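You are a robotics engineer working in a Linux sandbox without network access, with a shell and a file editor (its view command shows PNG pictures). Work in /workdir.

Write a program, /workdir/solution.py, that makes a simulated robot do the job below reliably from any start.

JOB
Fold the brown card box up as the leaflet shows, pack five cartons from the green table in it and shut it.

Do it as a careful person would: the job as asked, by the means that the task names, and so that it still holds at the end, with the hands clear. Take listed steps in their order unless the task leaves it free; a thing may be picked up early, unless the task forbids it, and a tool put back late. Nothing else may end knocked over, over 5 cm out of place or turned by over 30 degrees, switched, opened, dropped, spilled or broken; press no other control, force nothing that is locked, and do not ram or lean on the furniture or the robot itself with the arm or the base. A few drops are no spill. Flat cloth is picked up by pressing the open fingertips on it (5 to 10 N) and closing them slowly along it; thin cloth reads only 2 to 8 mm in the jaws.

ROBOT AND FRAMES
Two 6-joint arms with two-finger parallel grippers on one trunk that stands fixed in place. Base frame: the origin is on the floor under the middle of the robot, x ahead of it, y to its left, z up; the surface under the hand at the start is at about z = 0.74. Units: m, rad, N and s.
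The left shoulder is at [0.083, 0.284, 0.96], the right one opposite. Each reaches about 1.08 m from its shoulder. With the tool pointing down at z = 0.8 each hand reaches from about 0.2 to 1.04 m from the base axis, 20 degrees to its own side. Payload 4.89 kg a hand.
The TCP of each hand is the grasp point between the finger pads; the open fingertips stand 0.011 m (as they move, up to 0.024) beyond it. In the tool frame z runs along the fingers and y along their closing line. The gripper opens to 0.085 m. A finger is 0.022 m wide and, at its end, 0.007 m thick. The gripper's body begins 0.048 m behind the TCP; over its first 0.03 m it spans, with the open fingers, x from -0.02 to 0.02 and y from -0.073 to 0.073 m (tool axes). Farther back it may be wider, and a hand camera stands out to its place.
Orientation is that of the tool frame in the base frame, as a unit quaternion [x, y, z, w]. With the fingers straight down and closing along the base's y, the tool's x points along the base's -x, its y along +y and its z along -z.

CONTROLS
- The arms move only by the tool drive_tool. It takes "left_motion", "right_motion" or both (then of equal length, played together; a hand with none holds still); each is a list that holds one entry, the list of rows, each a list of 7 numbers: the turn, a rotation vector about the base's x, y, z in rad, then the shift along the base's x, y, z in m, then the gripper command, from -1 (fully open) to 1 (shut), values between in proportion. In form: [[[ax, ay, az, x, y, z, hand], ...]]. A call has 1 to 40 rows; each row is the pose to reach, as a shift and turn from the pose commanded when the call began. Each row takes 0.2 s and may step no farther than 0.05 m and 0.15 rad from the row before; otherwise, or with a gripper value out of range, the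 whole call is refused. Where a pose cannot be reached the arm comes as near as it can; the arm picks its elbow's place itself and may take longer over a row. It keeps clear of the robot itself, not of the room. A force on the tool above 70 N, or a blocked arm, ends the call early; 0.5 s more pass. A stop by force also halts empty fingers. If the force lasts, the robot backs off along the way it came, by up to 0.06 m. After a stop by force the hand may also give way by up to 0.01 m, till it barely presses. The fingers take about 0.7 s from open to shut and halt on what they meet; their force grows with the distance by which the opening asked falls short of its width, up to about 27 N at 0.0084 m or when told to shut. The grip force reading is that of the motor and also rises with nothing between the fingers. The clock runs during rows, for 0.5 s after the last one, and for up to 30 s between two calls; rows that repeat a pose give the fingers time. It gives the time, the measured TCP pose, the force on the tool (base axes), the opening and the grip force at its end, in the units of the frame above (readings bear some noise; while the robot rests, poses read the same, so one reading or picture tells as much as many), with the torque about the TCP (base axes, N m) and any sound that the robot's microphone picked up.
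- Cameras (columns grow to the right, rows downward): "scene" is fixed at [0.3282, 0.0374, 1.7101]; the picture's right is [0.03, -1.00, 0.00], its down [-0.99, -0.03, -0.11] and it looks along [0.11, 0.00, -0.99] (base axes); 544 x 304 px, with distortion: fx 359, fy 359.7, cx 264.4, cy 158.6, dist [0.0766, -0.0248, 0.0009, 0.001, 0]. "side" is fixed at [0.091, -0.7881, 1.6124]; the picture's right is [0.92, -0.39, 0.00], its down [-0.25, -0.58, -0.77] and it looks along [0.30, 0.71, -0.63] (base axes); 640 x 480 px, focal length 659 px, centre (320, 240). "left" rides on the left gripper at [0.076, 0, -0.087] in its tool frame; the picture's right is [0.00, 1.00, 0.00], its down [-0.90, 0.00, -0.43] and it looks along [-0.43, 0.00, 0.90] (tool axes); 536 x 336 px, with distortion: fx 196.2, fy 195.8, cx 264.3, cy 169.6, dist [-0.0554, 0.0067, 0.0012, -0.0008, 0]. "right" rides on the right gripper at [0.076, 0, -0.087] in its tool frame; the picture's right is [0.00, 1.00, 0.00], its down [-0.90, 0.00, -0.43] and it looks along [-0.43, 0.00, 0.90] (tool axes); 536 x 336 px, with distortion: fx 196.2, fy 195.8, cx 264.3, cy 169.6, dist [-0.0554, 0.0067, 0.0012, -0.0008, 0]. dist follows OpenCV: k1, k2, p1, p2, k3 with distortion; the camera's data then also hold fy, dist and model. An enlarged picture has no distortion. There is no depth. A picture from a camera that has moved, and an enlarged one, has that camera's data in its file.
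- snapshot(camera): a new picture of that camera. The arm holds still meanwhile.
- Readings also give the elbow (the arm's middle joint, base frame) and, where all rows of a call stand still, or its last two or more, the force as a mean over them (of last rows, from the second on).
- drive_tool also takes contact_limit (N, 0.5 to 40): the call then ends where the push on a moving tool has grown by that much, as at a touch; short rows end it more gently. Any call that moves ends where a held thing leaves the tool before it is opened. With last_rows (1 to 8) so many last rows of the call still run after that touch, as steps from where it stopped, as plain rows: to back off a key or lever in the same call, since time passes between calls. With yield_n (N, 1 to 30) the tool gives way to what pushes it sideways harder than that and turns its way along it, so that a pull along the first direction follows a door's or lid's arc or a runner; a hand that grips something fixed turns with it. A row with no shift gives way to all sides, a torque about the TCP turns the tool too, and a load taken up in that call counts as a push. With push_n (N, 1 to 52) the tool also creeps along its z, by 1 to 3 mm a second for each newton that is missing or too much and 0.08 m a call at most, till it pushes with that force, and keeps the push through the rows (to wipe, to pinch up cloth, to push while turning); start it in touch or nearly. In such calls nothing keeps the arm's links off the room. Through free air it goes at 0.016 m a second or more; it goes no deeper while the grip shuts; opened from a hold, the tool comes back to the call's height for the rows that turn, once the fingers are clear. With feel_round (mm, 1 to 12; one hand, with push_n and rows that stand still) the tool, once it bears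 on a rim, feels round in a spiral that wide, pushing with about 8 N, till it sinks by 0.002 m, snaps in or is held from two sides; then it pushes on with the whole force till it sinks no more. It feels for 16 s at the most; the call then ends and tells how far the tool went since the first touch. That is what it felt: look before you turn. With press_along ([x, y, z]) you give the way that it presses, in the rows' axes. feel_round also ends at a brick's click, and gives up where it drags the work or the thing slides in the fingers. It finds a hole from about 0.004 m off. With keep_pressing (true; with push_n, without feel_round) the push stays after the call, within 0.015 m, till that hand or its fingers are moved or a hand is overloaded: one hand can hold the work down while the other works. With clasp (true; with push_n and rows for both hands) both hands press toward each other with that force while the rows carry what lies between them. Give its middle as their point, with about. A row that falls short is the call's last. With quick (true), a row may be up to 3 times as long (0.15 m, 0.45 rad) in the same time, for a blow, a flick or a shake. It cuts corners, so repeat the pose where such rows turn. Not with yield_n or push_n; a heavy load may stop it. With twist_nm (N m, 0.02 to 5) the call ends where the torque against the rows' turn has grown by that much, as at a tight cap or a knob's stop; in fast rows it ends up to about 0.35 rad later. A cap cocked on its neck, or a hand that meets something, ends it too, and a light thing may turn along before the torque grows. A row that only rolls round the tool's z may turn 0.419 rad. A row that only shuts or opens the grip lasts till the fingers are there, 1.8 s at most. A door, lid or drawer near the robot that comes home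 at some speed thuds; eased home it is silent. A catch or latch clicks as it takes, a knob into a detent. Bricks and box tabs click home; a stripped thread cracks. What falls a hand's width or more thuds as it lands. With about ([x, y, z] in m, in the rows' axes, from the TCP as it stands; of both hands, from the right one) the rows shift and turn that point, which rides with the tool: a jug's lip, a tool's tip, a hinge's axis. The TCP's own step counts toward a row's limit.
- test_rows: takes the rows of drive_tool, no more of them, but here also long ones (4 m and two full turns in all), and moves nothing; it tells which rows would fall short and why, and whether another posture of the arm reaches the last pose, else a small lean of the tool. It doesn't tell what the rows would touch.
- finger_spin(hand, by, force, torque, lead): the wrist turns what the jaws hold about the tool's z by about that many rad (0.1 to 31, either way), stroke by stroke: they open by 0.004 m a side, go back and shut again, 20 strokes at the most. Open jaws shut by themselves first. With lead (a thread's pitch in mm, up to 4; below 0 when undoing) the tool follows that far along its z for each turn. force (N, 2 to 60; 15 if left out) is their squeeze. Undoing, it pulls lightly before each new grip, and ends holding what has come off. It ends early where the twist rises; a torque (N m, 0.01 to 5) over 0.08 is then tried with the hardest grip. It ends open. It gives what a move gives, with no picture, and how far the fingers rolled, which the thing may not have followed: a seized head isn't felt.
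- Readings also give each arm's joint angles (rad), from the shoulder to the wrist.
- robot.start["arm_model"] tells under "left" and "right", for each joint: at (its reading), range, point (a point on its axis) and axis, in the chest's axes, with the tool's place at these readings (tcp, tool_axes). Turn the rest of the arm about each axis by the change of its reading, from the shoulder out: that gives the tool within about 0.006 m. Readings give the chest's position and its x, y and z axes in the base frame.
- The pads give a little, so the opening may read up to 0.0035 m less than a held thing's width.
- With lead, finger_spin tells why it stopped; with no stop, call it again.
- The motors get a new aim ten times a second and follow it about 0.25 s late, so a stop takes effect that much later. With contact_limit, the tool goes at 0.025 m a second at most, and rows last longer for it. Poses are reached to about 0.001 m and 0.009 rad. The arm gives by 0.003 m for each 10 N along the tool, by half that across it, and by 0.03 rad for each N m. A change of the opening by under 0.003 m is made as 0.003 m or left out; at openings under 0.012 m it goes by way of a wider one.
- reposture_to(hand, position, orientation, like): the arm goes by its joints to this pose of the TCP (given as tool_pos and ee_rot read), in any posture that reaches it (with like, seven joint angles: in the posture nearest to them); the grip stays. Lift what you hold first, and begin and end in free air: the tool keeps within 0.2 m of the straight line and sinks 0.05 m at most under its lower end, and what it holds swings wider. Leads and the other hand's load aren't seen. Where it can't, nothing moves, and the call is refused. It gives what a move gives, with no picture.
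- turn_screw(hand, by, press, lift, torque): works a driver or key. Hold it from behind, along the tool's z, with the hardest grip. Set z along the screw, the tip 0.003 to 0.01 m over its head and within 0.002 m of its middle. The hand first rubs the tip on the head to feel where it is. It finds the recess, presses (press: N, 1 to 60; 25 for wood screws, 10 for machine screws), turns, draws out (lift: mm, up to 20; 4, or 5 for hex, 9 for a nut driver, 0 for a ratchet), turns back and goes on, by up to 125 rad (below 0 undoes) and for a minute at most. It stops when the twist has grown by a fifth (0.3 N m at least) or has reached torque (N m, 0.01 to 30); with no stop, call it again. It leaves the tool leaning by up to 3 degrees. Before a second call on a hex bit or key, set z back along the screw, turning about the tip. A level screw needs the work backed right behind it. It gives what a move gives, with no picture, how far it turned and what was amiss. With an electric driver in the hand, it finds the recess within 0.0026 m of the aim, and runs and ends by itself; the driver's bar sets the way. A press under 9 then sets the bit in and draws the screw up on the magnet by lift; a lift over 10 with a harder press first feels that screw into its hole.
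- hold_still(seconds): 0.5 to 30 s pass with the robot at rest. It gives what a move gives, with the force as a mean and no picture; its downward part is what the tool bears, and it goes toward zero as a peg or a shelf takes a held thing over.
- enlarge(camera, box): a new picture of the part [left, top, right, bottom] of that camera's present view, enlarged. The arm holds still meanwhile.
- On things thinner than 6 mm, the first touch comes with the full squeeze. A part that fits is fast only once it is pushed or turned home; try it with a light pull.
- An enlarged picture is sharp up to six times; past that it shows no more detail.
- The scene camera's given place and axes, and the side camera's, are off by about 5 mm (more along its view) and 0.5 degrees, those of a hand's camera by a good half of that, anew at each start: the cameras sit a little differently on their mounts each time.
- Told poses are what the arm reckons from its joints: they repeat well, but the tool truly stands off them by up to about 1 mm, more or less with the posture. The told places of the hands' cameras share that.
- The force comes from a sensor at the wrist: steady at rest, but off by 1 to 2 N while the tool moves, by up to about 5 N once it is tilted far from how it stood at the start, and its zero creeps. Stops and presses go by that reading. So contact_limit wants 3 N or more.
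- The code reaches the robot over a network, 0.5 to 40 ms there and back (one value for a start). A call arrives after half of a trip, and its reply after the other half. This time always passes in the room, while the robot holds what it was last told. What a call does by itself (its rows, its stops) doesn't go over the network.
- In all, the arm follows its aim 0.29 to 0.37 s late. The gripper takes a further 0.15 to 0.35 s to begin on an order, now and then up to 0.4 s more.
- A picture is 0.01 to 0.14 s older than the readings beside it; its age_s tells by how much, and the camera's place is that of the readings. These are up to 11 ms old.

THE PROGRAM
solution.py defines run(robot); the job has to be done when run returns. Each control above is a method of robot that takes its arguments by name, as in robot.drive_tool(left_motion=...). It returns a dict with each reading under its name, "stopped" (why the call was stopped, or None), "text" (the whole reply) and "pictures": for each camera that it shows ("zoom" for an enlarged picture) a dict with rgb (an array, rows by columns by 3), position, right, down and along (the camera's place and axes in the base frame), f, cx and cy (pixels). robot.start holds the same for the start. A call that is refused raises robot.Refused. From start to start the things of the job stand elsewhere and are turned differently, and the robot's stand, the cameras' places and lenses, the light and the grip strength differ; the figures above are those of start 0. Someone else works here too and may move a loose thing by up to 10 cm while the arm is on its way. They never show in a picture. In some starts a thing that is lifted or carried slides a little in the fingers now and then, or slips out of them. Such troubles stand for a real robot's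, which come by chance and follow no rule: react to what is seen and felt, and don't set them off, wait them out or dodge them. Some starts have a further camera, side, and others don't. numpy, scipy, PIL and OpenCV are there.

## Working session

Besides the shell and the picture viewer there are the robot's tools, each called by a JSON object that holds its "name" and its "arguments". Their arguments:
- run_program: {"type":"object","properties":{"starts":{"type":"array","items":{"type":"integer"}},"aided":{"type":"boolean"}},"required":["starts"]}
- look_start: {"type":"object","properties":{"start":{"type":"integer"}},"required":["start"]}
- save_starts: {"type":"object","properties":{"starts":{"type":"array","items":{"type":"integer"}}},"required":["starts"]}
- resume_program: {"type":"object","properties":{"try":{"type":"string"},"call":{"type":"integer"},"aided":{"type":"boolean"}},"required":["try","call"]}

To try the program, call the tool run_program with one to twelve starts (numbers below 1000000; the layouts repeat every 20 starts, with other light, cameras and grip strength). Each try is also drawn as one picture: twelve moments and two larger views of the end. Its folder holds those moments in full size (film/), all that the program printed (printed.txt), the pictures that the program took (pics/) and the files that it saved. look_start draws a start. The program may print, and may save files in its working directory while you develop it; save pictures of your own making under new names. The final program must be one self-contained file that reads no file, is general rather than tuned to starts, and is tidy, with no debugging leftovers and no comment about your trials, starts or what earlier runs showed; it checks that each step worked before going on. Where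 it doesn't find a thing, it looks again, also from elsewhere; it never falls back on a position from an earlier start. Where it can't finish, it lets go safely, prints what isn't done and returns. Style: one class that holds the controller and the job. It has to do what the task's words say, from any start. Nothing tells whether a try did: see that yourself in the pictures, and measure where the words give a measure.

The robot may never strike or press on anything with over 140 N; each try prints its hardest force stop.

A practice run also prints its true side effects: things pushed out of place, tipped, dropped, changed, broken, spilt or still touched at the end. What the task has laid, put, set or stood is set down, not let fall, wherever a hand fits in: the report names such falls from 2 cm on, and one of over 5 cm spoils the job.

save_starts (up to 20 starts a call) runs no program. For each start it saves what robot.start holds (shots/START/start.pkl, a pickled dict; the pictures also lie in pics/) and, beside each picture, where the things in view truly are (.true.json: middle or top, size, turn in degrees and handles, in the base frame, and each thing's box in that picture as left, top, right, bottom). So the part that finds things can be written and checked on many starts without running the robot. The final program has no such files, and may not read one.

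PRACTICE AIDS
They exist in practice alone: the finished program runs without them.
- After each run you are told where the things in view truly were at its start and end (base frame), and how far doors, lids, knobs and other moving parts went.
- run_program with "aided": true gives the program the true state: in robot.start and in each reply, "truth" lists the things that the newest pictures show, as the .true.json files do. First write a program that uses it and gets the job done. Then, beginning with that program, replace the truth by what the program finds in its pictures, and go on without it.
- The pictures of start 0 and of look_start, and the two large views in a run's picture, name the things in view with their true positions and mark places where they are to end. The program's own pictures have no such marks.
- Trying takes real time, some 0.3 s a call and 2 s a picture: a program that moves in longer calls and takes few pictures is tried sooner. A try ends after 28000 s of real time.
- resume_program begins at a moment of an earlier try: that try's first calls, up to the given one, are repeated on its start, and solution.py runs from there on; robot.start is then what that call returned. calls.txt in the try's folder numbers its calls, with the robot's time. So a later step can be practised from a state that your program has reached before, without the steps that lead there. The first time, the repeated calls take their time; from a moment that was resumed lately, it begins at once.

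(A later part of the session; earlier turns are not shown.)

```bash
cd /workdir && cat parts/p4_fold.py
```

```text
    # ------------------------------------------------------------------ folding a panel that lies flat

    def catch_edge(self, hand, rotation, crease, out, length):
        """Press on a flat panel's edge, lift it by friction and let it down; it then stays clear of the table.

        Gives how much farther out than expected the edge was felt.
        """
        def beside(gap, z):
            return self.at(crease + out * (length + shift + gap - z * z / (2 * length)) + UP * z, rotation, 85, out)

        free, shift = self.force(hand) @ out, 0.
        self.go({hand: [beside(6, -1.8), beside(-4, -1.8)]}, step=3)
        for _ in range(5):
            lacking = 12 - (self.force(hand) @ out - free)
            if abs(lacking) < 2:
                break
            shift -= np.clip(lacking / 3, -3, 3)
            self.go({hand: beside(-4, -1.8)}, step=1.5)
        if abs(shift) > 8:
            raise Failed('the edge of the card was not felt')
        self.go({hand: [beside(-4, z) for z in (-1, 0, 1, 2, 3, 4)] + [beside(-4, min(16, 0.35 * length))]}, step=2.5, wait=1.4)
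        self.go({hand: [beside(-3, 7), beside(1, 3), beside(6, 3)]}, step=2)
        return shift - 0.3

    def raise_panel(self, hand, rotation, crease, out, length):
        """Lift a flat panel by its edge with one open finger until it stays well up."""
        def on_edge(angle, gap=0.):
            squeeze = np.interp(angle, [0, 25, 50], [4, 3.5, 0])
            below = np.interp(angle, [0, 32, 70], [2, 2.5, 7])
            return self.at(crease + out * (shift + length * cosd(angle) + MID * sind(angle) - squeeze + gap)
                           + UP * (MID + length * sind(angle) - below), rotation, 85, out)

        shift = self.catch_edge(hand, rotation, crease, out, length)
        self.go({hand: [on_edge(0, 10), on_edge(0)]}, step=3)
        self.go({hand: [on_edge(angle) for angle in (1, 2, 3.5, 5, 7, *range(10, 71, 3))]}, wait=1.6)
        self.go({hand: [on_edge(60), on_edge(50), on_edge(40, 2), on_edge(35, 14)]}, step=4)
        self.go({hand: self.shifted(hand, length * UP)}, step=15)

    def behind_panel(self, rotation, crease, out, length, angle, slide=0.):
        """The shut fingers against the outer face of a panel at this angle, near its edge."""
        if angle < 90:
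            return self.at(crease + out * (length * cosd(angle) + MID * sind(angle) + 12)
                           + UP * max(3, MID + length * sind(angle) - 13), rotation)
        normal = out * sind(angle) - UP * cosd(angle)
        point = crease + MID * (UP + normal) + (length - 13 + slide) * (out * cosd(angle) + UP * sind(angle))
        position = self.touching(point, normal, rotation)[0]
        return np.r_[position[:2], max(position[2], self.table + 27)], rotation, 0.

    def fold_panel(self, name, hand, holder, v, length, angle, seconds):
        """Raise a panel and hold it bent well past the angle at which it is to stay, for the card springs back."""
        _, out, distance, _ = PANELS[name]
        crease, rotation = out * distance + v * V, self.leaning(hand, out, 4)
        outside = self.at(crease + (length + 15) * out + 4 * UP, rotation)
        flat = self.fold.get(name, 0) < 22
        start = self.at(crease + (length + 7) * out + 8 * UP, rotation, 85, out) if flat else outside
        self.approach({other(hand): holder, hand: start})
        self.press(other(hand), 23)
        self.springy.add(name)
        if flat:
            self.raise_panel(hand, rotation, crease, out, length)
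            self.go({hand: self.at(crease + (length + 15) * out + (length + 8) * UP, rotation)}, step=15, wait=0.8)
            self.go({hand: self.at(crease + (length + 15) * out + 4 * UP, rotation)}, step=12)
        angles = np.r_[np.arange(15, angle - 21, 6), np.linspace(angle - 21, angle, 8)]
        self.go({hand: [self.behind_panel(rotation, crease, out, length, bend) for bend in angles]})
        self.rest(seconds)
        self.fold[name] = 0.58 * angle
        back = [self.behind_panel(rotation, crease, out, length, bend, min(12, (angle - bend) / 4))
                for bend in np.linspace(angle, 100, 7)]
        self.go({hand: back + [self.at(crease + 20 * out + (length + 8) * UP, rotation)]}, step=8)
        self.release(other(hand))

    # ------------------------------------------------------------------ side walls and ears

    def fold_side(self, name):
        out = PANELS[name][1]
        hand = self.hand_on(out)
        holder = self.at(-32 * out + 12 * UP, self.leaning(other(hand), -out, 20))
        self.springy |= {('ear', name[1], j) for j in (1, -1)}
        self.fold_panel(name, hand, holder, 0, 45, 157, 9)
        self.fold.update({('ear', name[1], j): -20 for j in (1, -1)})

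    def behind_ear(self, k, j, angle):
        """The shut fingers low on the outer face of an ear, so that they don't tip the side wall."""
        wall, inward = k * A * cosd(86) + UP * sind(86), -k * A * sind(86) + UP * cosd(86)
        along, normal = j * V * cosd(angle) + inward * sind(angle), j * V * sind(angle) - inward * cosd(angle)
        point = k * 96.5 * A + j * 51.1 * V + MID * (UP + normal) + 42 * along + 8 * wall
        level = unit(normal * [1, 1, 0])
        rotation = self.tool(j * V, level, 12 + 10 * max(0, cosd(angle)))
        return self.at(point + level * (10 * abs(level[1]) + 6.5 * abs(level[0])), rotation)

    def fold_ears(self, names):
        """Fold ears in, with the other hand holding the blank down at its other end."""
        for j in (-1, 1):
            hand, sides = self.hand_on(j * V), [name[1] for name in names if name[2] == j]
            angle = 135 if j < 0 else 150
            for k in sides:
                if k == sides[0]:
                    holder = self.at(-77 * j * V + 16 * UP, self.tool(-j * V, -j * V, 25), 85)
                    self.approach({other(hand): holder, hand: self.behind_ear(k, j, -42)})
                    self.press(other(hand), 21)
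                else:
                    self.hover({hand: self.behind_ear(k, j, -42)}, 65)
                    self.descend({hand: self.behind_ear(k, j, -42)})
                self.go({hand: [self.behind_ear(k, j, bend) for bend in np.linspace(-34, angle, 24)]})
                self.rest(7)
                self.fold['ear', k, j] = 0.58 * angle
                self.go({hand: [self.behind_ear(k, j, bend) for bend in np.linspace(angle, 62, 9)]})
            if sides:
                self.release(other(hand))

    # ------------------------------------------------------------------ the front wall, its top and the inner wall

    @staticmethod
    def front_point(wall, bend, along):
        """A point on the inner wall's outer face, with the front wall at an angle and the two top creases bent."""
        def toward(angle):
            return -V * cosd(angle) + UP * sind(angle)

        first = min(bend / 2, 10) + np.clip(0.93 * (bend - 20), 0, 82)
        return (-54.6 * V + MID * UP + 45.4 * toward(wall) + 6.4 * toward(wall + first)
                + along * toward(wall + bend) - MID * toward(wall + bend + 90))

    def on_inner_wall(self, wall, bend, along=28., lean=20.):
        normal = -V * sind(wall + bend) - UP * cosd(wall + bend)
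        point = self.front_point(wall, bend, along) + normal * 10 * abs(sind(wall + bend + lean))
        return self.at(point, self.tool(-V, -V, lean))

    def square_sides(self, hand):
        """Push the side walls upright, so that the ears lie below the front wall's top."""
        rotation = self.tool(-V, -V, 15)
        for k in (1, -1):
            outside = self.at((128 * k, -15, 28), rotation)
            self.hover({hand: outside}, 95)
            self.descend({hand: outside})
            self.go({hand: self.at((108 * k, -15, 28), rotation)}, step=4, wait=1)
            self.go({hand: self.at((122 * k, -15, 32), rotation)}, step=5)

    def raise_front(self, hand):
        def on_edge(wall, gap=0.):
            point = self.front_point(wall, min(1.5 * wall, 20), 42.2) - UP * min(9, 1 + wall / 5)
            return self.at(point + V * (4 * max(0, 1 - wall / 40) - gap), rotation, min(85, 130 - 1.1 * wall), -V)

        rotation = self.leaning(hand, -V, 4)
        shift = self.catch_edge(hand, rotation, -54.6 * V, -V, 94)
        self.place = self.place - self.way(shift * V)
        self.go({hand: [on_edge(0, 10), on_edge(0)]}, step=3)
        self.go({hand: [on_edge(wall) for wall in (1, 2, 3, 4, 6, 8, 10, 12, 14, *range(17, 45, 3), *range(48, 82, 4))]})
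        self.rest(3)
        self.fold['front'] = 44
        self.go({hand: [on_edge(wall) for wall in (70, 55, 40, 30)]})

    def roll_front_over(self, hand):
        """Push the front wall upright and its top over the ears, and the inner wall down inside."""
        position, rotation, _ = self.on_inner_wall(40, 8)
        outside = (position - self.way(45 * V), rotation, 0.)
        self.hover({hand: outside}, 100)
        self.descend({hand: outside})
        self.go({hand: [self.on_inner_wall(wall, 0.2 * wall) for wall in np.linspace(40, 90, 11)]}, step=10)
        stages = np.array([(90, 18, 28, 20), (91, 72, 30, 20), (90, 105, 33, 14), (88, 140, 38, 2)])
        for first, last in zip(stages, stages[1:]):
            self.go({hand: [self.on_inner_wall(*stage) for stage in np.linspace(first, last, 11)[1:]]})
            if np.linalg.norm(self.force(hand)) > 50:
                raise Failed('the inner wall jams on the ears')
        self.press_home(hand)

    def press_home(self, hand):
        """Push the inner wall's lower edge to the slots, then press the wall's top till the tabs click in."""
        rotation = self.tool(-V, -V, -4)
        self.go({other(hand): self.shifted(other(hand), -4 * UP)}, step=2)
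        self.go({hand: [self.at((0, -13, 14), rotation), self.at((0, -13, 4), rotation)]}, step=3)
        self.go({hand: [self.at((0, v, z), rotation) for v, z in ((-20, 4), (-28, 5), (-36, 6), (-45, 6))]}, step=1.5, wait=1)
        self.go({hand: self.shifted(hand, 15 * V)}, step=5)
        rotation = self.tool(-V, -V, 5)
        self.go({hand: [self.shifted(hand, 55 * UP), self.at((0, -51, 60), rotation)]}, step=15)
        self.go({hand: self.at((0, -51, 36), rotation)}, step=2, wait=2)
        self.go({hand: self.shifted(hand, 26 * UP)}, step=4)

    def fold_front(self):
        hand, holder = self.hand_on(-V), self.hand_on(V)
        flat = self.fold.get('front', 0) < 20
        start = self.at((0, -155.6, 8), self.leaning(hand, -V, 4), 85, -V) if flat else self.at((0, -90, 120), self.tool(-V, -V, 15))
        self.approach({holder: self.at((0, 40, 16), self.tool(V, V, 35)), hand: start})
        self.press(holder, 22)
        self.springy |= {'front', 'top', 'inner'}
        if flat:
            self.raise_front(hand)
        self.square_sides(hand)
        self.roll_front_over(hand)
        self.release(holder)
        self.fold.update(front=89.4, top=85, inner=94)

    # ------------------------------------------------------------------ the lid

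    def fold_lid_panel(self, name):
        hand = self.hand_on(V)
        if name == 'flap':
            self.fold_panel(name, hand, self.at((0, 108, 14), self.tool(-V, -V, 32)), 0, 37.5, 116, 5)
        else:
            self.fold_panel(name, hand, self.at((-35 * name[1], 112, 14), self.tool(-V, -V, 28)), 163, 36.8, 165, 8)

    @staticmethod
    def lid_point(wall, bend, along, flap=0., down=0.):
        """A point on the outer face of the lid, or so far down the flap, and that face's normal."""
        def toward(angle):
            return V * cosd(angle) + UP * sind(angle)

        normal = toward(wall + bend + flap - 90)
        return (54.5 * V + MID * (UP + normal) + 45.1 * toward(wall) + along * toward(wall + bend)
                + down * toward(wall + bend + flap)), normal

    def over_rim(self):
        return self.at((0, -46, 58), self.tool(-V, -V, 25))

    def raise_back(self):
        """Take the flap between the fingers and lift the lid and the back wall by it."""
        def on_flap(wall, opening=0., short=0.):
            bend, flap = min(0.6 * wall, 9), rest - min(wall / 3, 15)
            point, normal = self.lid_point(wall, bend, 98.9, flap, 20 + short)
            return self.at(point - MID * normal, self.leaning(hand, V, 90 - wall - bend - flap), opening)

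        hand, holder, rest = self.hand_on(V), self.hand_on(-V), self.fold['flap']
        self.approach({holder: self.over_rim(), hand: on_flap(0, 34, 24)})
        self.press(holder, 18)
        self.springy |= {'back', 'lid'}
        self.go({hand: on_flap(0, 34, 3)}, step=8)
        self.go({hand: on_flap(0)}, wait=1.2)
        self.go({hand: [on_flap(wall) for wall in range(2, 56, 3)]})
        self.rest(5)
        self.fold.update(back=23, lid=0, flap=60)
        self.go({hand: [on_flap(wall) for wall in range(50, 28, -4)]})
        self.go({hand: self.shifted(hand, 0 * UP, 40)}, wait=1.2)
        self.go({hand: on_flap(28, 40, 60)}, step=15)
        self.release(holder)

    def behind_lid(self, hand, wall):
        """The shut fingers behind the lid, with the back wall at an angle."""
        rotation = self.leaning(hand, V, 35)
        if wall >= 70:
            return self.touching(*self.lid_point(wall, 9.5, np.interp(wall, [72, 85], [74, 66])), rotation)
        shaft, across = V * sind(35) + UP * cosd(35), V * cosd(35) - UP * sind(35)
        return self.at(self.lid_point(wall, 5 + wall / 20, 98.9)[0] - 22 * shaft + 12.8 * across, rotation)

    def push_back_up(self, hand):
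        """Push the back wall upright by the lid, with the other hand holding the front wall down."""
        rest = int(self.fold['back']) - 6
        position, rotation, _ = self.behind_lid(hand, rest)
        self.approach({other(hand): self.over_rim(), hand: (position + self.way(20 * V), rotation, 0.)})
        self.press(other(hand), 18)
        self.go({hand: [self.behind_lid(hand, wall) for wall in (*range(rest, 69, 4), *np.linspace(72, 85, 6))]})

    def stand_back_up(self):
        """Crease the back wall all the way; by itself it then stays about half up."""
        hand = self.hand_on(V)
        self.push_back_up(hand)
        self.go({hand: self.behind_lid(hand, 88)})
        self.rest(4)
        self.fold['back'] = 45
        self.go({hand: [self.behind_lid(hand, wall) for wall in (84, 80, 76, 72, *range(68, 37, -5))]})
        self.go({hand: self.shifted(hand, 25 * V)}, step=15)
        self.release(other(hand))

    def roll_lid_over(self, hand):
        """Tip the lid over the upright back wall until its wings are inside the box."""
        def on_lid(wall, bend, along, opening):
            return self.touching(*self.lid_point(wall, bend, along), self.leaning(hand, V, 35), opening, -V)

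        self.push_back_up(hand)
        self.go({hand: [on_lid(85, 10, 66, opening) for opening in np.linspace(0, 68, 12)]}, wait=0.6)
        self.go({hand: [on_lid(92, bend, 66, 68) for bend in np.linspace(12, 47, 17)]})
        self.release(other(hand))
        self.go({other(hand): self.shifted(other(hand), (0, -45, 10))})
        self.go({hand: [on_lid(91, 54, 64, 68), self.astride(hand, 30), self.astride(hand, 28)]}, step=3)

    def astride(self, hand, ajar):
        """One open finger on the lid, which stands ajar, and the other behind the back wall."""
        heel, toe = np.array([0, 55.9, 36]), self.lid_point(90, 90 - ajar, 62)[0]
        lean = np.degrees(np.arctan2(toe[2] - heel[2], heel[1] - toe[1]))
        return self.at(toe, self.leaning(hand, V, lean), 68, -V)

    def shut_lid(self):
        """Bring the lid down with one hand while the other steers the flap in behind the front wall."""
        def on_flap(ajar, flap):
            down = np.interp(flap - ajar, [20, 75], [24, 27])
            return self.touching(*self.lid_point(90, 90 - ajar, 98.9, flap, down), rotation)

        hand, helper = self.hand_on(V), self.hand_on(-V)
        self.roll_lid_over(hand)
        rotation = self.tool(-V, -V, 15)
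        self.go({helper: [self.at((0, -95, 100), rotation), on_flap(33, 45), on_flap(28, 55)]}, step=15)
        self.go({helper: [on_flap(28, flap) for flap in np.linspace(55, 110, 15)]}, wait=0.6)
        stages = np.linspace((28, 110), (19, 107), 10)
        self.go({helper: [on_flap(*stage) for stage in stages], hand: [self.astride(hand, ajar) for ajar, _ in stages]})
        self.go({helper: [self.shifted(helper, (0, -12, 2)), self.shifted(helper, (0, -12, 40)),
                          self.at((0, -30, 92), rotation)]}, step=15)
        self.go({helper: self.at((0, -30, 70), rotation)}, step=4)
        self.go({hand: self.shifted(hand, (0, 30, 60))})
        self.go({helper: self.at((0, -28, 48), rotation)}, step=3)
        self.rest(5)
        self.fold.update(back=88, lid=93, flap=86)
        self.go({helper: self.shifted(helper, 40 * UP)}, step=5)
```

```bash
cd /workdir && cat parts/p5_job.py; cat dev.py; cat mk2.sh mk3.py; cat ot4.py; cat off.py
```

```text
    # ------------------------------------------------------------------ cartons

    def carton_pose(self, hand, place, height, opening):
        """The pose across a carton's middle, with the fingertips at a height over the table."""
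        return min((self.upright((*place[:2], place[2] + turn), height, opening) for turn in (0, np.pi)),
                   key=lambda pose: self.wrist_roll(hand, pose))

    def look_at_carton(self, hand, place):
        """The place of a carton as the hand sees it from close by."""
        score, place = self.match_carton(self.view(hand), place, 18, 14, 1)
        if score < 0.5:
            raise Failed('the carton has moved')
        return place

    def grip_carton(self, hand, place, height, opening):
        self.descend({hand: self.carton_pose(hand, place, height, opening)})
        self.go({hand: self.carton_pose(hand, place, height, 21)}, wait=1)
        if not 21.8 < self.opening(hand) < 25.5:
            raise Failed('the fingers missed the carton')
        self.carrier = hand

    def pick_carton(self, place):
        """Take a carton from the table; gives the hand."""
        hand = 'left' if place[1] > 0 else 'right'
        self.hover({hand: self.carton_pose(hand, place, 70, 46), other(hand): self.lookout(other(hand))})
        self.go({hand: self.carton_pose(hand, place, 70, 46)})
        self.grip_carton(hand, self.look_at_carton(hand, place), 10, 46)
        return hand

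    def set_down(self, hand, pose, opening):
        """Lower the carton till it stands, let go and rise."""
        self.go({hand: pose}, step=4, contact_limit=6)
        self.carrier = None
        self.go({hand: self.shifted(hand, 0 * UP, opening)}, wait=0.8)
        self.go({hand: self.shifted(hand, 60 * UP)}, step=15)

    def room_needed(self, places):
        """A grid on the table, and each cell's distance from the blank as it lies at any of these places."""
        grid = self.level_grid((560, 0), (440, 880), 4)
        solids = [self.placed(solid, place) for place in places for solid in self.box_plates({})]
        return grid, self.distance_from(solids, grid)

    def clear_away(self, places):
        """Lay aside the cartons that are in the way of the box at any of these places."""
        grid, room = self.room_needed(places)
        x, y = grid[..., 0], grid[..., 1]
        depth = cv2.erode(np.float32(self.back_limit)[None], np.ones((1, 61), np.uint8))
        spots = ((room > 100) & (x > self.front_edge + 80) & (x < depth - 110) & (y > self.ends[0] + 80)
                 & (y < self.ends[1] - 80) & (abs(np.hypot(x - 60, abs(y) - 420) - 540) < 220))
        for i, place in sorted(enumerate(self.cartons), key=lambda item: -abs(item[1][1])):
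            if room[self.cover([self.placed(CARTON_SOLID, place)], grid) > 0].min(initial=999) > 50:
                continue
            others = [self.placed(CARTON_SOLID, known) for known in self.cartons if known is not place]
            free = spots & (y * place[1] > 0) & (self.distance_from(others, grid) > 60)
            if not free.any():
                raise Failed('there is no room to lay a carton aside')
            spot = np.r_[min(grid[free][:, :2], key=lambda cell: np.linalg.norm(cell - place[:2])), 0]
            hand = self.pick_carton(place)
            self.hover({hand: self.carton_pose(hand, spot, 40, 21)}, 40)
            self.set_down(hand, self.carton_pose(hand, spot, 10, 21), 40)
            self.cartons[i] = spot

    def across_box(self, a, v=4.):
        """The place of a carton that lies across the box."""
        return np.r_[self.placed(np.array([a, v, 0]), self.place)[:2], self.place[2] + np.pi / 2]

    def pack_carton(self, place, slot):
        """Carry a carton low round the lid, set it in clear of its neighbour and slide it to its place in the row."""
        def over(a, v, height):
            return self.carton_pose(hand, self.across_box(a, v), height, 21)

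        hand = self.pick_carton(place)
        a, v, _ = self.in_box_frame(place)
        end = np.copysign(160, a)
        route = [over(end, min(v, 240), 40), over(end, 4, 66)] if v > 60 else [over(slot[0], -130, 66)] if v < -170 else []
        route.insert(0, self.shifted(hand, (30 if route else 56) * UP))
        self.go({hand: route + [over(slot[0], 4, 66)]}, step=25, wait=0.4)
        try:
            self.track([self.view(hand)])
            self.descend({hand: over(slot[0], 4, 15)})
        except Failed:
            if self.opening(hand) > 21.8:
                self.go({hand: [self.shifted(hand, UP * (66 - self.tip_height(hand)))] + route[::-1]}, step=25)
                self.set_down(hand, self.carton_pose(hand, place, 10, 21), 40)
            raise
        self.go({hand: over(slot[1], 4, 15)}, step=4)
        self.set_down(hand, over(slot[1], 4, 12.8), 26)
        self.packed.append(slot)
        self.look_at_carton(hand, self.across_box(slot[1]))

    def pack(self):
        for slot in SLOTS:
            if slot not in self.packed:
                if not self.cartons:
                    raise Failed('no more cartons are to be seen')
                self.pack_carton(self.cartons.pop(), slot)

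    # ------------------------------------------------------------------ the place to work at

    def choose_work_place(self):
        """The box is folded with its lid toward one arm and its front toward the other, midway on the table."""
        back = self.back_limit[abs(self.table_y) < 280].min()
        side = 1 if self.way(V)[1] > 0 else -1
        self.work_place = np.array([min(max(500, self.front_edge + 180), back - 215), -40 * side, (1 - side) * np.pi / 2])

    def drag_path(self):
        """The box's places on its way to the work place, clear of what stands behind it."""
        start = np.array([*self.placed(42 * V, self.place)[:2], self.place[2]])
        end = np.array([*self.placed(42 * V, self.work_place)[:2], start[2] + wrap(self.work_place[2] - start[2])])
        corners, path = np.vstack(self.box_plates({})), []
        for t in np.linspace(0, 1, 17):
            middle = start + (end - start) * t
            place = np.r_[self.placed(-42 * V, middle)[:2], middle[2]]
            x, y = self.placed(corners, place).T[:2]
            place[0] -= min(max(0, (x + 25 - np.interp(y, self.table_y, self.back_limit)).max()), 400 * t)
            path.append(place)
        return path

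    def drag_box(self):
        """Take the box by a side wall and slide it to the work place."""
        def roll(grip):
            hand, k, rotation = grip
            return max(self.wrist_roll(hand, self.carried(self.at(96.5 * k * A, rotation), self.place, place)) for place in path)

        path = self.drag_path()
        hand, k, rotation = min([(self.hand_on(k * A), k, self.tool(j * V)) for k in (1, -1) for j in (1, -1)], key=roll)
        self.hover({other(hand): self.lookout(other(hand))})
        self.approach({hand: self.at((97 * k, 0, 24), rotation, 24)})
        self.go({hand: self.at((96.5 * k, 0, 24), rotation)}, wait=1)
        path, grip = self.drag_path(), self.goal[hand]
        self.go({hand: [self.carried(grip, self.place, place) for place in path]}, step=20)
        self.place = path[-1]
        self.go({hand: self.shifted(hand, 0 * UP, 20)}, wait=0.8)
        self.go({hand: self.shifted(hand, 60 * UP)}, step=20)

    def arrange(self):
        """Find everything anew, make room, and bring the box to the work place once it can be taken by a wall."""
        views = self.find_box()
        self.find_cartons(views)
        if self.work_place is None:
            self.choose_work_place()
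        if 'back' not in self.fold:
            self.clear_away(self.drag_path())
        offset = self.place - self.work_place
        if not self.outside(SIDES, 80, 100) and (np.linalg.norm(offset[:2]) > 25 or abs(wrap(offset[2])) > 0.15):
            self.drag_box()

    # ------------------------------------------------------------------ the job

    def attempt(self, step, tries=6):
        """Do a step, which checks itself; after a failure find everything anew and do it again."""
        for count in range(tries):
            try:
                if count:
                    self.retreat()
                    if self.work_place is not None:
                        self.arrange()
                return step()
            except Failed as failure:
                self.carrier = None
                reason = failure
        raise reason

    def outside(self, names, low, high):
        return [name for name in names if not low <= self.fold.get(name, 0) <= high]

    def sides(self):
        for name in self.outside(SIDES, 80, 100):
            self.fold_side(name)
        self.measure(self.overhead(), dict.fromkeys(SIDES, (0, 100)))
        if self.outside(SIDES, 80, 100):
            raise Failed('a side wall does not stay up')

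    def ears(self):
        self.fold_ears(self.outside(EARS, 60, 110))
        self.measure(self.overhead(), dict.fromkeys(EARS, (-40, 90)))
        if self.outside(EARS, 60, 110):
            raise Failed('an ear does not stay in')

    def front(self):
        self.fold_front()
        self.measure(self.overhead(), {'front': (0, 90)})
        if 'click' not in self.heard or self.fold['front'] < 80:
            raise Failed('the tabs have not clicked into their slots')
        self.fold.update(dict.fromkeys([*SIDES, *EARS, 'front'], 89.5))
        self.springy.clear()

    def lid_panels(self):
        for name in self.outside(WINGS, 88, 115) + self.outside(['flap'], 52, 85):
            self.fold_lid_panel(name)
        self.measure(self.overhead(), dict.fromkeys([*WINGS, 'flap'], (0, 120)))
        if self.outside(WINGS, 88, 115) + self.outside(['flap'], 52, 85):
            raise Failed('a wing or the flap does not stay folded')

    def back(self):
        if self.outside(['back'], 12, 90):
            self.raise_back()
            self.measure(self.overhead(), {'back': (0, 50)})
        if not self.outside(['back'], 12, 35):
            self.stand_back_up()
            self.measure(self.overhead(), {'back': (0, 66)})
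        if self.outside(['back'], 35, 90):
            raise Failed('the back wall does not stay raised')

    def shut(self):
        self.shut_lid()
        self.overhead()

    def run(self):
        steps = [('find the box and calibrate the cameras', self.calibrate), ('make room', self.arrange),
                 ('fold the side walls up', self.sides), ('bring the box between the arms', self.arrange),
                 ('fold the ears in', self.ears), ('lock the front wall', self.front),
                 ('fold the wings and the flap', self.lid_panels), ('raise the back wall', self.back),
                 ('pack five cartons', self.pack), ('shut the lid', self.shut)]
        for i, (_, step) in enumerate(steps):
            try:
                self.attempt(step)
            except Failed as failure:
                print(f'Stopped: {failure}. Not done:', '; '.join(name for name, _ in steps[i:]))
                self.retreat()
                break
        else:
            print('The box is folded, packed and shut.')
        self.hover({hand: self.lookout(hand) for hand in HANDS})


def run(robot):
    BoxPacker(robot).run()


# ======================= development only =======================
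import pickle, sys, os, time
_f = open('log.txt', 'w')
def log(*a): _f.write(' '.join(map(str, a))+'\n'); _f.flush()
def fm(v, n=1): return '['+' '.join(f'{x:.{n}f}' for x in v)+']'
def short(k): return {'lid': 'lid', 'lid flap': 'flap'}.get(k, ''.join(w[0] for w in k.split()))
class Spy:
    def __init__(s, robot): s.r = robot; s.n = 0; s.truth = None; s.start = robot.start; s.Refused = robot.Refused
    def __getattr__(s, k):
        def f(**kw):
            s.n += 1; r = getattr(s.r, k)(**kw)
            if r.get('pictures') and r.get('truth') is not None: s.truth = r['truth']
            return r
        return f
class Dev(BoxPacker):
    verbose = True; film = ()
    def __init__(s, robot):
        super().__init__(Spy(robot)); s.nv = 0; s.side = (robot.start.get('pictures') or {}).get('side')
    def box_truth(s):
        F = {t['name'][15:]: t for t in s.robot.truth or [] if t['name'].startswith('brown')}
        if '' not in F: return None, F
        b = F['']; yaw = np.radians(b['yaw']); c = np.array(b['centre'][:2])*1e3
        P = {'': (0, 0), 'inside': (0, 1.7), 'left side': (-96.5, 0), 'right side': (96.5, 0), 'front wall': (0, -54.6), 'back wall': (0, 54.5)}
        if 'back' not in s.fold and 'back' not in s.springy:
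            P.update({'lid': (0, 99.6), 'lid flap': (0, 198.5), 'left lid wing': (-92.2, 149.3), 'right lid wing': (92.2, 149.3)})
        pts = [(P[k], np.array(t.get('pivot', t.get('centre', t.get('top')))[:2])*1e3) for k, t in F.items() if k in P]
        m = np.array([complex(*a) for a, _ in pts]); o = np.array([complex(*b) for _, b in pts])
        yaw = np.angle(((m-m.mean()).conj()*(o-o.mean())).sum()+1e4*np.exp(1j*yaw)); c = (o-m*np.exp(1j*yaw)).mean()
        return np.array([c.real, c.imag, yaw]), F
    def err(s, place=None):
        T, F = s.box_truth(); place = s.place if place is None else place
        if T is None: return 'no truth'
        e = yawed(-T[2]).apply([*(place-T)[:2], 0])
        return f'err {fm(e[:2])} {np.degrees(wrap(place[2]-T[2])):.2f} tilt {F[""].get("tilt")} '+' '.join(f"{short(k)}={t['now']:.0f}" for k, t in sorted(F.items()) if 'now' in t and abs(t['now']) > 1.5)
    def state(s): return {k: v for k, v in s.__dict__.items() if k in ('mount', 'cast', 'table', 'front_edge', 'ends', 'table_y', 'back_limit', 'work_place', 'place', 'fold', 'springy', 'cartons', 'packed', 'sides_up', 'goal')}
    def view(s, camera, picture=None):
        picture = picture or s.robot.snapshot(camera=camera)['pictures'][camera]
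        s.nv += 1; pickle.dump(dict(camera=camera, picture=picture, truth=s.robot.truth, true_place=s.box_truth()[0], state=s.state(), call=s.robot.n, by=[sys._getframe(i).f_code.co_name for i in range(1, 6)]), open(f'v{s.nv:03d}.pkl', 'wb'))
        return super().view(camera, picture)
    def fit_box(s, views, place, calibrate=(), reaches=(12, 6, 3)):
        t = time.process_time(); p = super().fit_box(views, place, calibrate, reaches); share = s.agreement(views, p)
        log(f'   fit v{s.nv}', [v['camera'][0] for v in views], f'share {share:.2f} moved {np.linalg.norm((p-place)[:2]):.1f}', s.err(p), f'({time.process_time()-t:.1f}s)')
        if calibrate: log('   mounts', *[fm(m[:3])+fm(np.degrees(m[3:]), 2) for m in s.mount.values()], 'table', round(s.table, 2))
        return p
    def measure(s, view, ranges):
        super().measure(view, ranges); log('   measure', {k: float(s.fold[k]) for k in ranges}, s.err())
    def match_carton(s, view, place, reach, turn, cell, *a):
        score, p = super().match_carton(view, place, reach, turn, cell, *a)
        T = [t for t in s.robot.truth or [] if t['name'] == 'carton']
        if cell == 1:
            o = ''
            if T:
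                t = min(T, key=lambda t: np.linalg.norm(np.array(t['centre'][:2])*1e3-p[:2]))
                o = 'err '+fm(yawed(-p[2]).apply([*(p[:2]-np.array(t['centre'][:2])*1e3), 0])[:2])+f" {np.degrees(wrap(p[2]-np.radians(t['yaw']), np.pi)):.0f} z {t['centre'][2]} tilt {t.get('tilt')}"
            log(f'   carton v{s.nv} score {score:.2f} at', fm(p[:2], 0), 'moved', fm((p-place)[:2]), o)
        return score, p
    def find_cartons(s, views):
        super().find_cartons(views); log('   cartons', *[fm(c[:2], 0) for c in s.cartons], 'edge', s.front_edge, 'work', s.work_place)
    def drive(s, rows, **kw):
        super().drive(rows, **kw); r = s.reply
        names = [sys._getframe(i).f_code.co_name for i in range(2, 5)]
        plain = names[0] in ('hover', 'descend', 'release', 'retreat', 'set_down', 'pick_carton', 'drag_box')
        o = f"#{s.robot.n} t={r['time_s']:.0f} {names[0]}:{sys._getframe(2).f_lineno}"+('<'+names[1] if plain else ''); show = not plain and s.verbose
        for h in HANDS:
            p, R = s.measured(h); F = s.force(h)
            if h in rows:
                tip = yawed(-s.place[2]).apply(p+R.apply(UP)*tip_reach(s.opening(h))-[*s.place[:2], s.table]); e = yawed(-s.place[2]).apply(p-s.goal[h][0])
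                o += f" |{h[0]} {fm(tip, 0)}"+(f" e{fm(e)}" if abs(e).max() > 1.3 else '')+f" F{fm(F, 0)} w{s.opening(h):.1f}"
                show |= plain and (np.linalg.norm(F) > 4 or abs(e).max() > 2)
            elif np.linalg.norm(F) > 3: o += f" |{h[0]} F{fm(F, 0)}"
        if r['stopped']: o += ' STOP '+str(r['stopped'])[:330]; show = True
        extra = [l for l in r['text'].split('\n') if l and not l.startswith(('time_s', 'left_', 'right_', 'left joints', 'right joints', 'chest', 'stopped', 'stops so'))]
        if extra: o += ' TXT '+' / '.join(extra)[:330]; show = True
        if show: log(o)
        if names[0] in s.film: s.peek()
    def peek(s, pt=(0, 0, 40), half=160):
        if s.side is None:
            try: s.side = s.robot.snapshot(camera='side')['pictures']['side']
            except s.robot.Refused: s.side = dict(s.robot.snapshot(camera='scene')['pictures']['scene'], scene=1)
        p = s.side; q = s.placed(np.array(pt, float), s.place)/1e3-p['position']; d = q@p['along']
        x = p['cx']+p['f']*(q@p['right'])/d; y = p['cy']+p['f']*(q@p['down'])/d
        h, w = p['rgb'].shape[:2]; a = p['f']*half/1e3/d; b = a*h/w
        s.robot.enlarge(camera='scene' if 'scene' in p else 'side', box=[int(max(0, x-a)), int(max(0, y-b)), int(min(w, x+a)), int(min(h, y+b))]); log('      peek', s.err())
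    def attempt(s, step, tries=3):
        log(f'== {step.__name__} at call {s.robot.n}'); pickle.dump(s.state(), open(f'state_{step.__name__}_{s.robot.n}.pkl', 'wb'))
        return super().attempt(step, tries)
_init = Failed.__init__
def _log_failure(self, *a): _init(self, *a); log('!! FAILED', *a)
Failed.__init__ = _log_failure
def run(robot): Dev(robot).run()
#!/bin/bash
cat parts/p*.py "$@" > solution.py && python3 -m py_compile solution.py
#!/usr/bin/env python3
# mk3.py <run prefix> <call> <experiment file>: dev build that resumes with the saved state; the file defines go(s)
import sys, glob, base64, subprocess
run, call, exp = sys.argv[1:4]
f = glob.glob(f'runs/{run}*/state_*_{call}.pkl')[0]
src = ''.join(open(p).read() for p in sorted(glob.glob('parts/p*.py'))) + open('dev.py').read()
src += f"\nimport base64\nSTATE = pickle.loads(base64.b64decode('{base64.b64encode(open(f,'rb').read()).decode()}'))\n" + open(exp).read()
src += f"\ndef run(robot):\n    s = Dev(robot); s.__dict__.update(STATE); s.aim = dict(s.goal); s.robot.n = {call}; go(s)\n"
open('solution.py', 'w').write(src); subprocess.check_call(['python3', '-m', 'py_compile', 'solution.py'])
exec(open('off.py').read())
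old=BoxPacker.card_edges
def new(self, view, pixels, normals, reach):
    steps = np.arange(-reach - 6, reach + 3.1, 0.5)
    rgb = self.sample(view, pixels[:, None] + steps[:, None] * normals[:, None])
    green, brown, _ = self.colours(rgb)
    change = np.linalg.norm(rgb[:, 3:] + rgb[:, 2:-1] - rgb[:, 1:-2] - rgb[:, :-3], axis=2) / 2   # between i+1 and i+2
    i = np.arange(10, len(steps) - 8)
    before, peak, after = change[:, i - 1], change[:, i], change[:, i + 1]
    card = brown[:, i - 10] | brown[:, i - 7] | brown[:, i - 4] | brown[:, i-2]
    edge = (peak > np.maximum(np.maximum(before, after), TH)) & card & ~green[:, i - 1] & green[:, i + 5] & green[:, i + 8]
    best = np.arange(len(edge)), (edge * i).argmax(1)
    offsets = steps[i] + 0.75 + 0.25 * (after - before) / np.maximum(2 * peak - before - after, 1e-3)
    return pixels + normals * offsets[best][:, None], edge[best]
def evaluate(r):
    fs=sorted(glob.glob(f'runs/{r}/v*.pkl')); L=[load(f) for f in fs]
    cal=[(s,v,d) for s,v,d in L if d['by'][0]=='calibrate']; sc=[(s,v,d) for s,v,d in L if d['camera']=='scene' and 'calibrate' in d['by']][-1:]
    cal=[c for c in cal if c[2]['camera']!='scene']+sc
    s=cal[0][0]; s.table=L[-1][0].table; p=s.fit_box([c[1] for c in cal],s.place,tuple(s.mount),(14,9,5,3)); mount=dict(s.mount)
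    print(r,'cal',err(p,cal[0][2]['true_place']),[np.round(m[:3],1) for m in mount.values()])
    E={}
    for s,v,d in L:
        if 'calibrate' in d['by'] or 'pick_carton' in d['by'] or d['true_place'] is None or ('survey' in d['by'] and d['camera']!='scene'): continue
        s.mount=mount; T=d['true_place']; p=s.fit_box([v],T+[2,-2,0.005]); e=yawed(-T[2]).apply([*(p-T)[:2],0])
        key=[b for b in d['by'] if b[0]!='<' and b not in('approach','look_at_carton')][0]
        E.setdefault(key,[]).append((e[0],e[1],np.degrees(wrap(p[2]-T[2])),s.agreement([v],p)))
    for k,e in E.items():
        e=np.array(e); print(f'   {k:13s} n={len(e):2d} mean {e[:,0].mean():5.1f} {e[:,1].mean():5.1f} sd {e[:,0].std():4.1f} {e[:,1].std():4.1f} yaw max {abs(e[:,2]).max():4.2f} agree min {e[:,3].min():.2f}')
for r in ('037_start13','037_start0'):
  for TH in (0,0.15):
    BoxPacker.card_edges=new if TH else old; print('TH',TH,end=' '); evaluate(r)
import pickle, glob, sys, time
exec(''.join(open(f).read() for f in sorted(glob.glob('parts/p*.py'))))
def load(f):
    d=pickle.load(open(f,'rb')); s=BoxPacker.__new__(BoxPacker); s.__dict__.update(d['state']); s.mount=dict(s.mount)
    v=s.view(d['camera'],d['picture']); return s,v,d
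def err(p,T):
    if T is None: return 'no truth'
    e=yawed(-T[2]).apply([*(p-T)[:2],0]); return f'{e[0]:5.1f} {e[1]:5.1f} {np.degrees(wrap(p[2]-T[2])):5.2f}'
def draw(s,v,place,k=2):
    im=cv2.resize(np.ascontiguousarray(v_rgb(v)),None,fx=k,fy=k,interpolation=cv2.INTER_CUBIC)
    solids=s.box_plates(s.fold); usable=[n not in s.springy for n,_ in PLATES]
    pts,nr=s.outline(v,place)
    px=s.project(v,s.placed(pts,place)); e,found=s.card_edges(v,px,nr,3); g,b,_=s.colours(s.sample(v,px[:,None]+[[-4],[4]]*nr[:,None])); seen=g[:,0]|b[:,1]
    for p,q,f,sn,n in zip(px,e,found,seen,nr):
        c=(0,255,0) if f and abs((p-q)@n)<1.5 else (255,255,0) if f else (255,0,0) if sn else (0,0,255)
        cv2.circle(im,tuple(int(x) for x in (p+.5)*k),1,c,-1)
    return im
def v_rgb(v): return np.clip(v['rgb']*[90,115,80],0,255).astype(np.uint8)
def sheet(ims,cols,out='m1.png'):
    h=max(i.shape[0] for i in ims); w=max(i.shape[1] for i in ims); rows=-(-len(ims)//cols)
    M=np.zeros((rows*h,cols*w,3),np.uint8)
    for i,im in enumerate(ims): M[i//cols*h:i//cols*h+im.shape[0],i%cols*w:i%cols*w+im.shape[1]]=im
    cv2.imwrite(out,M[...,::-1])
```

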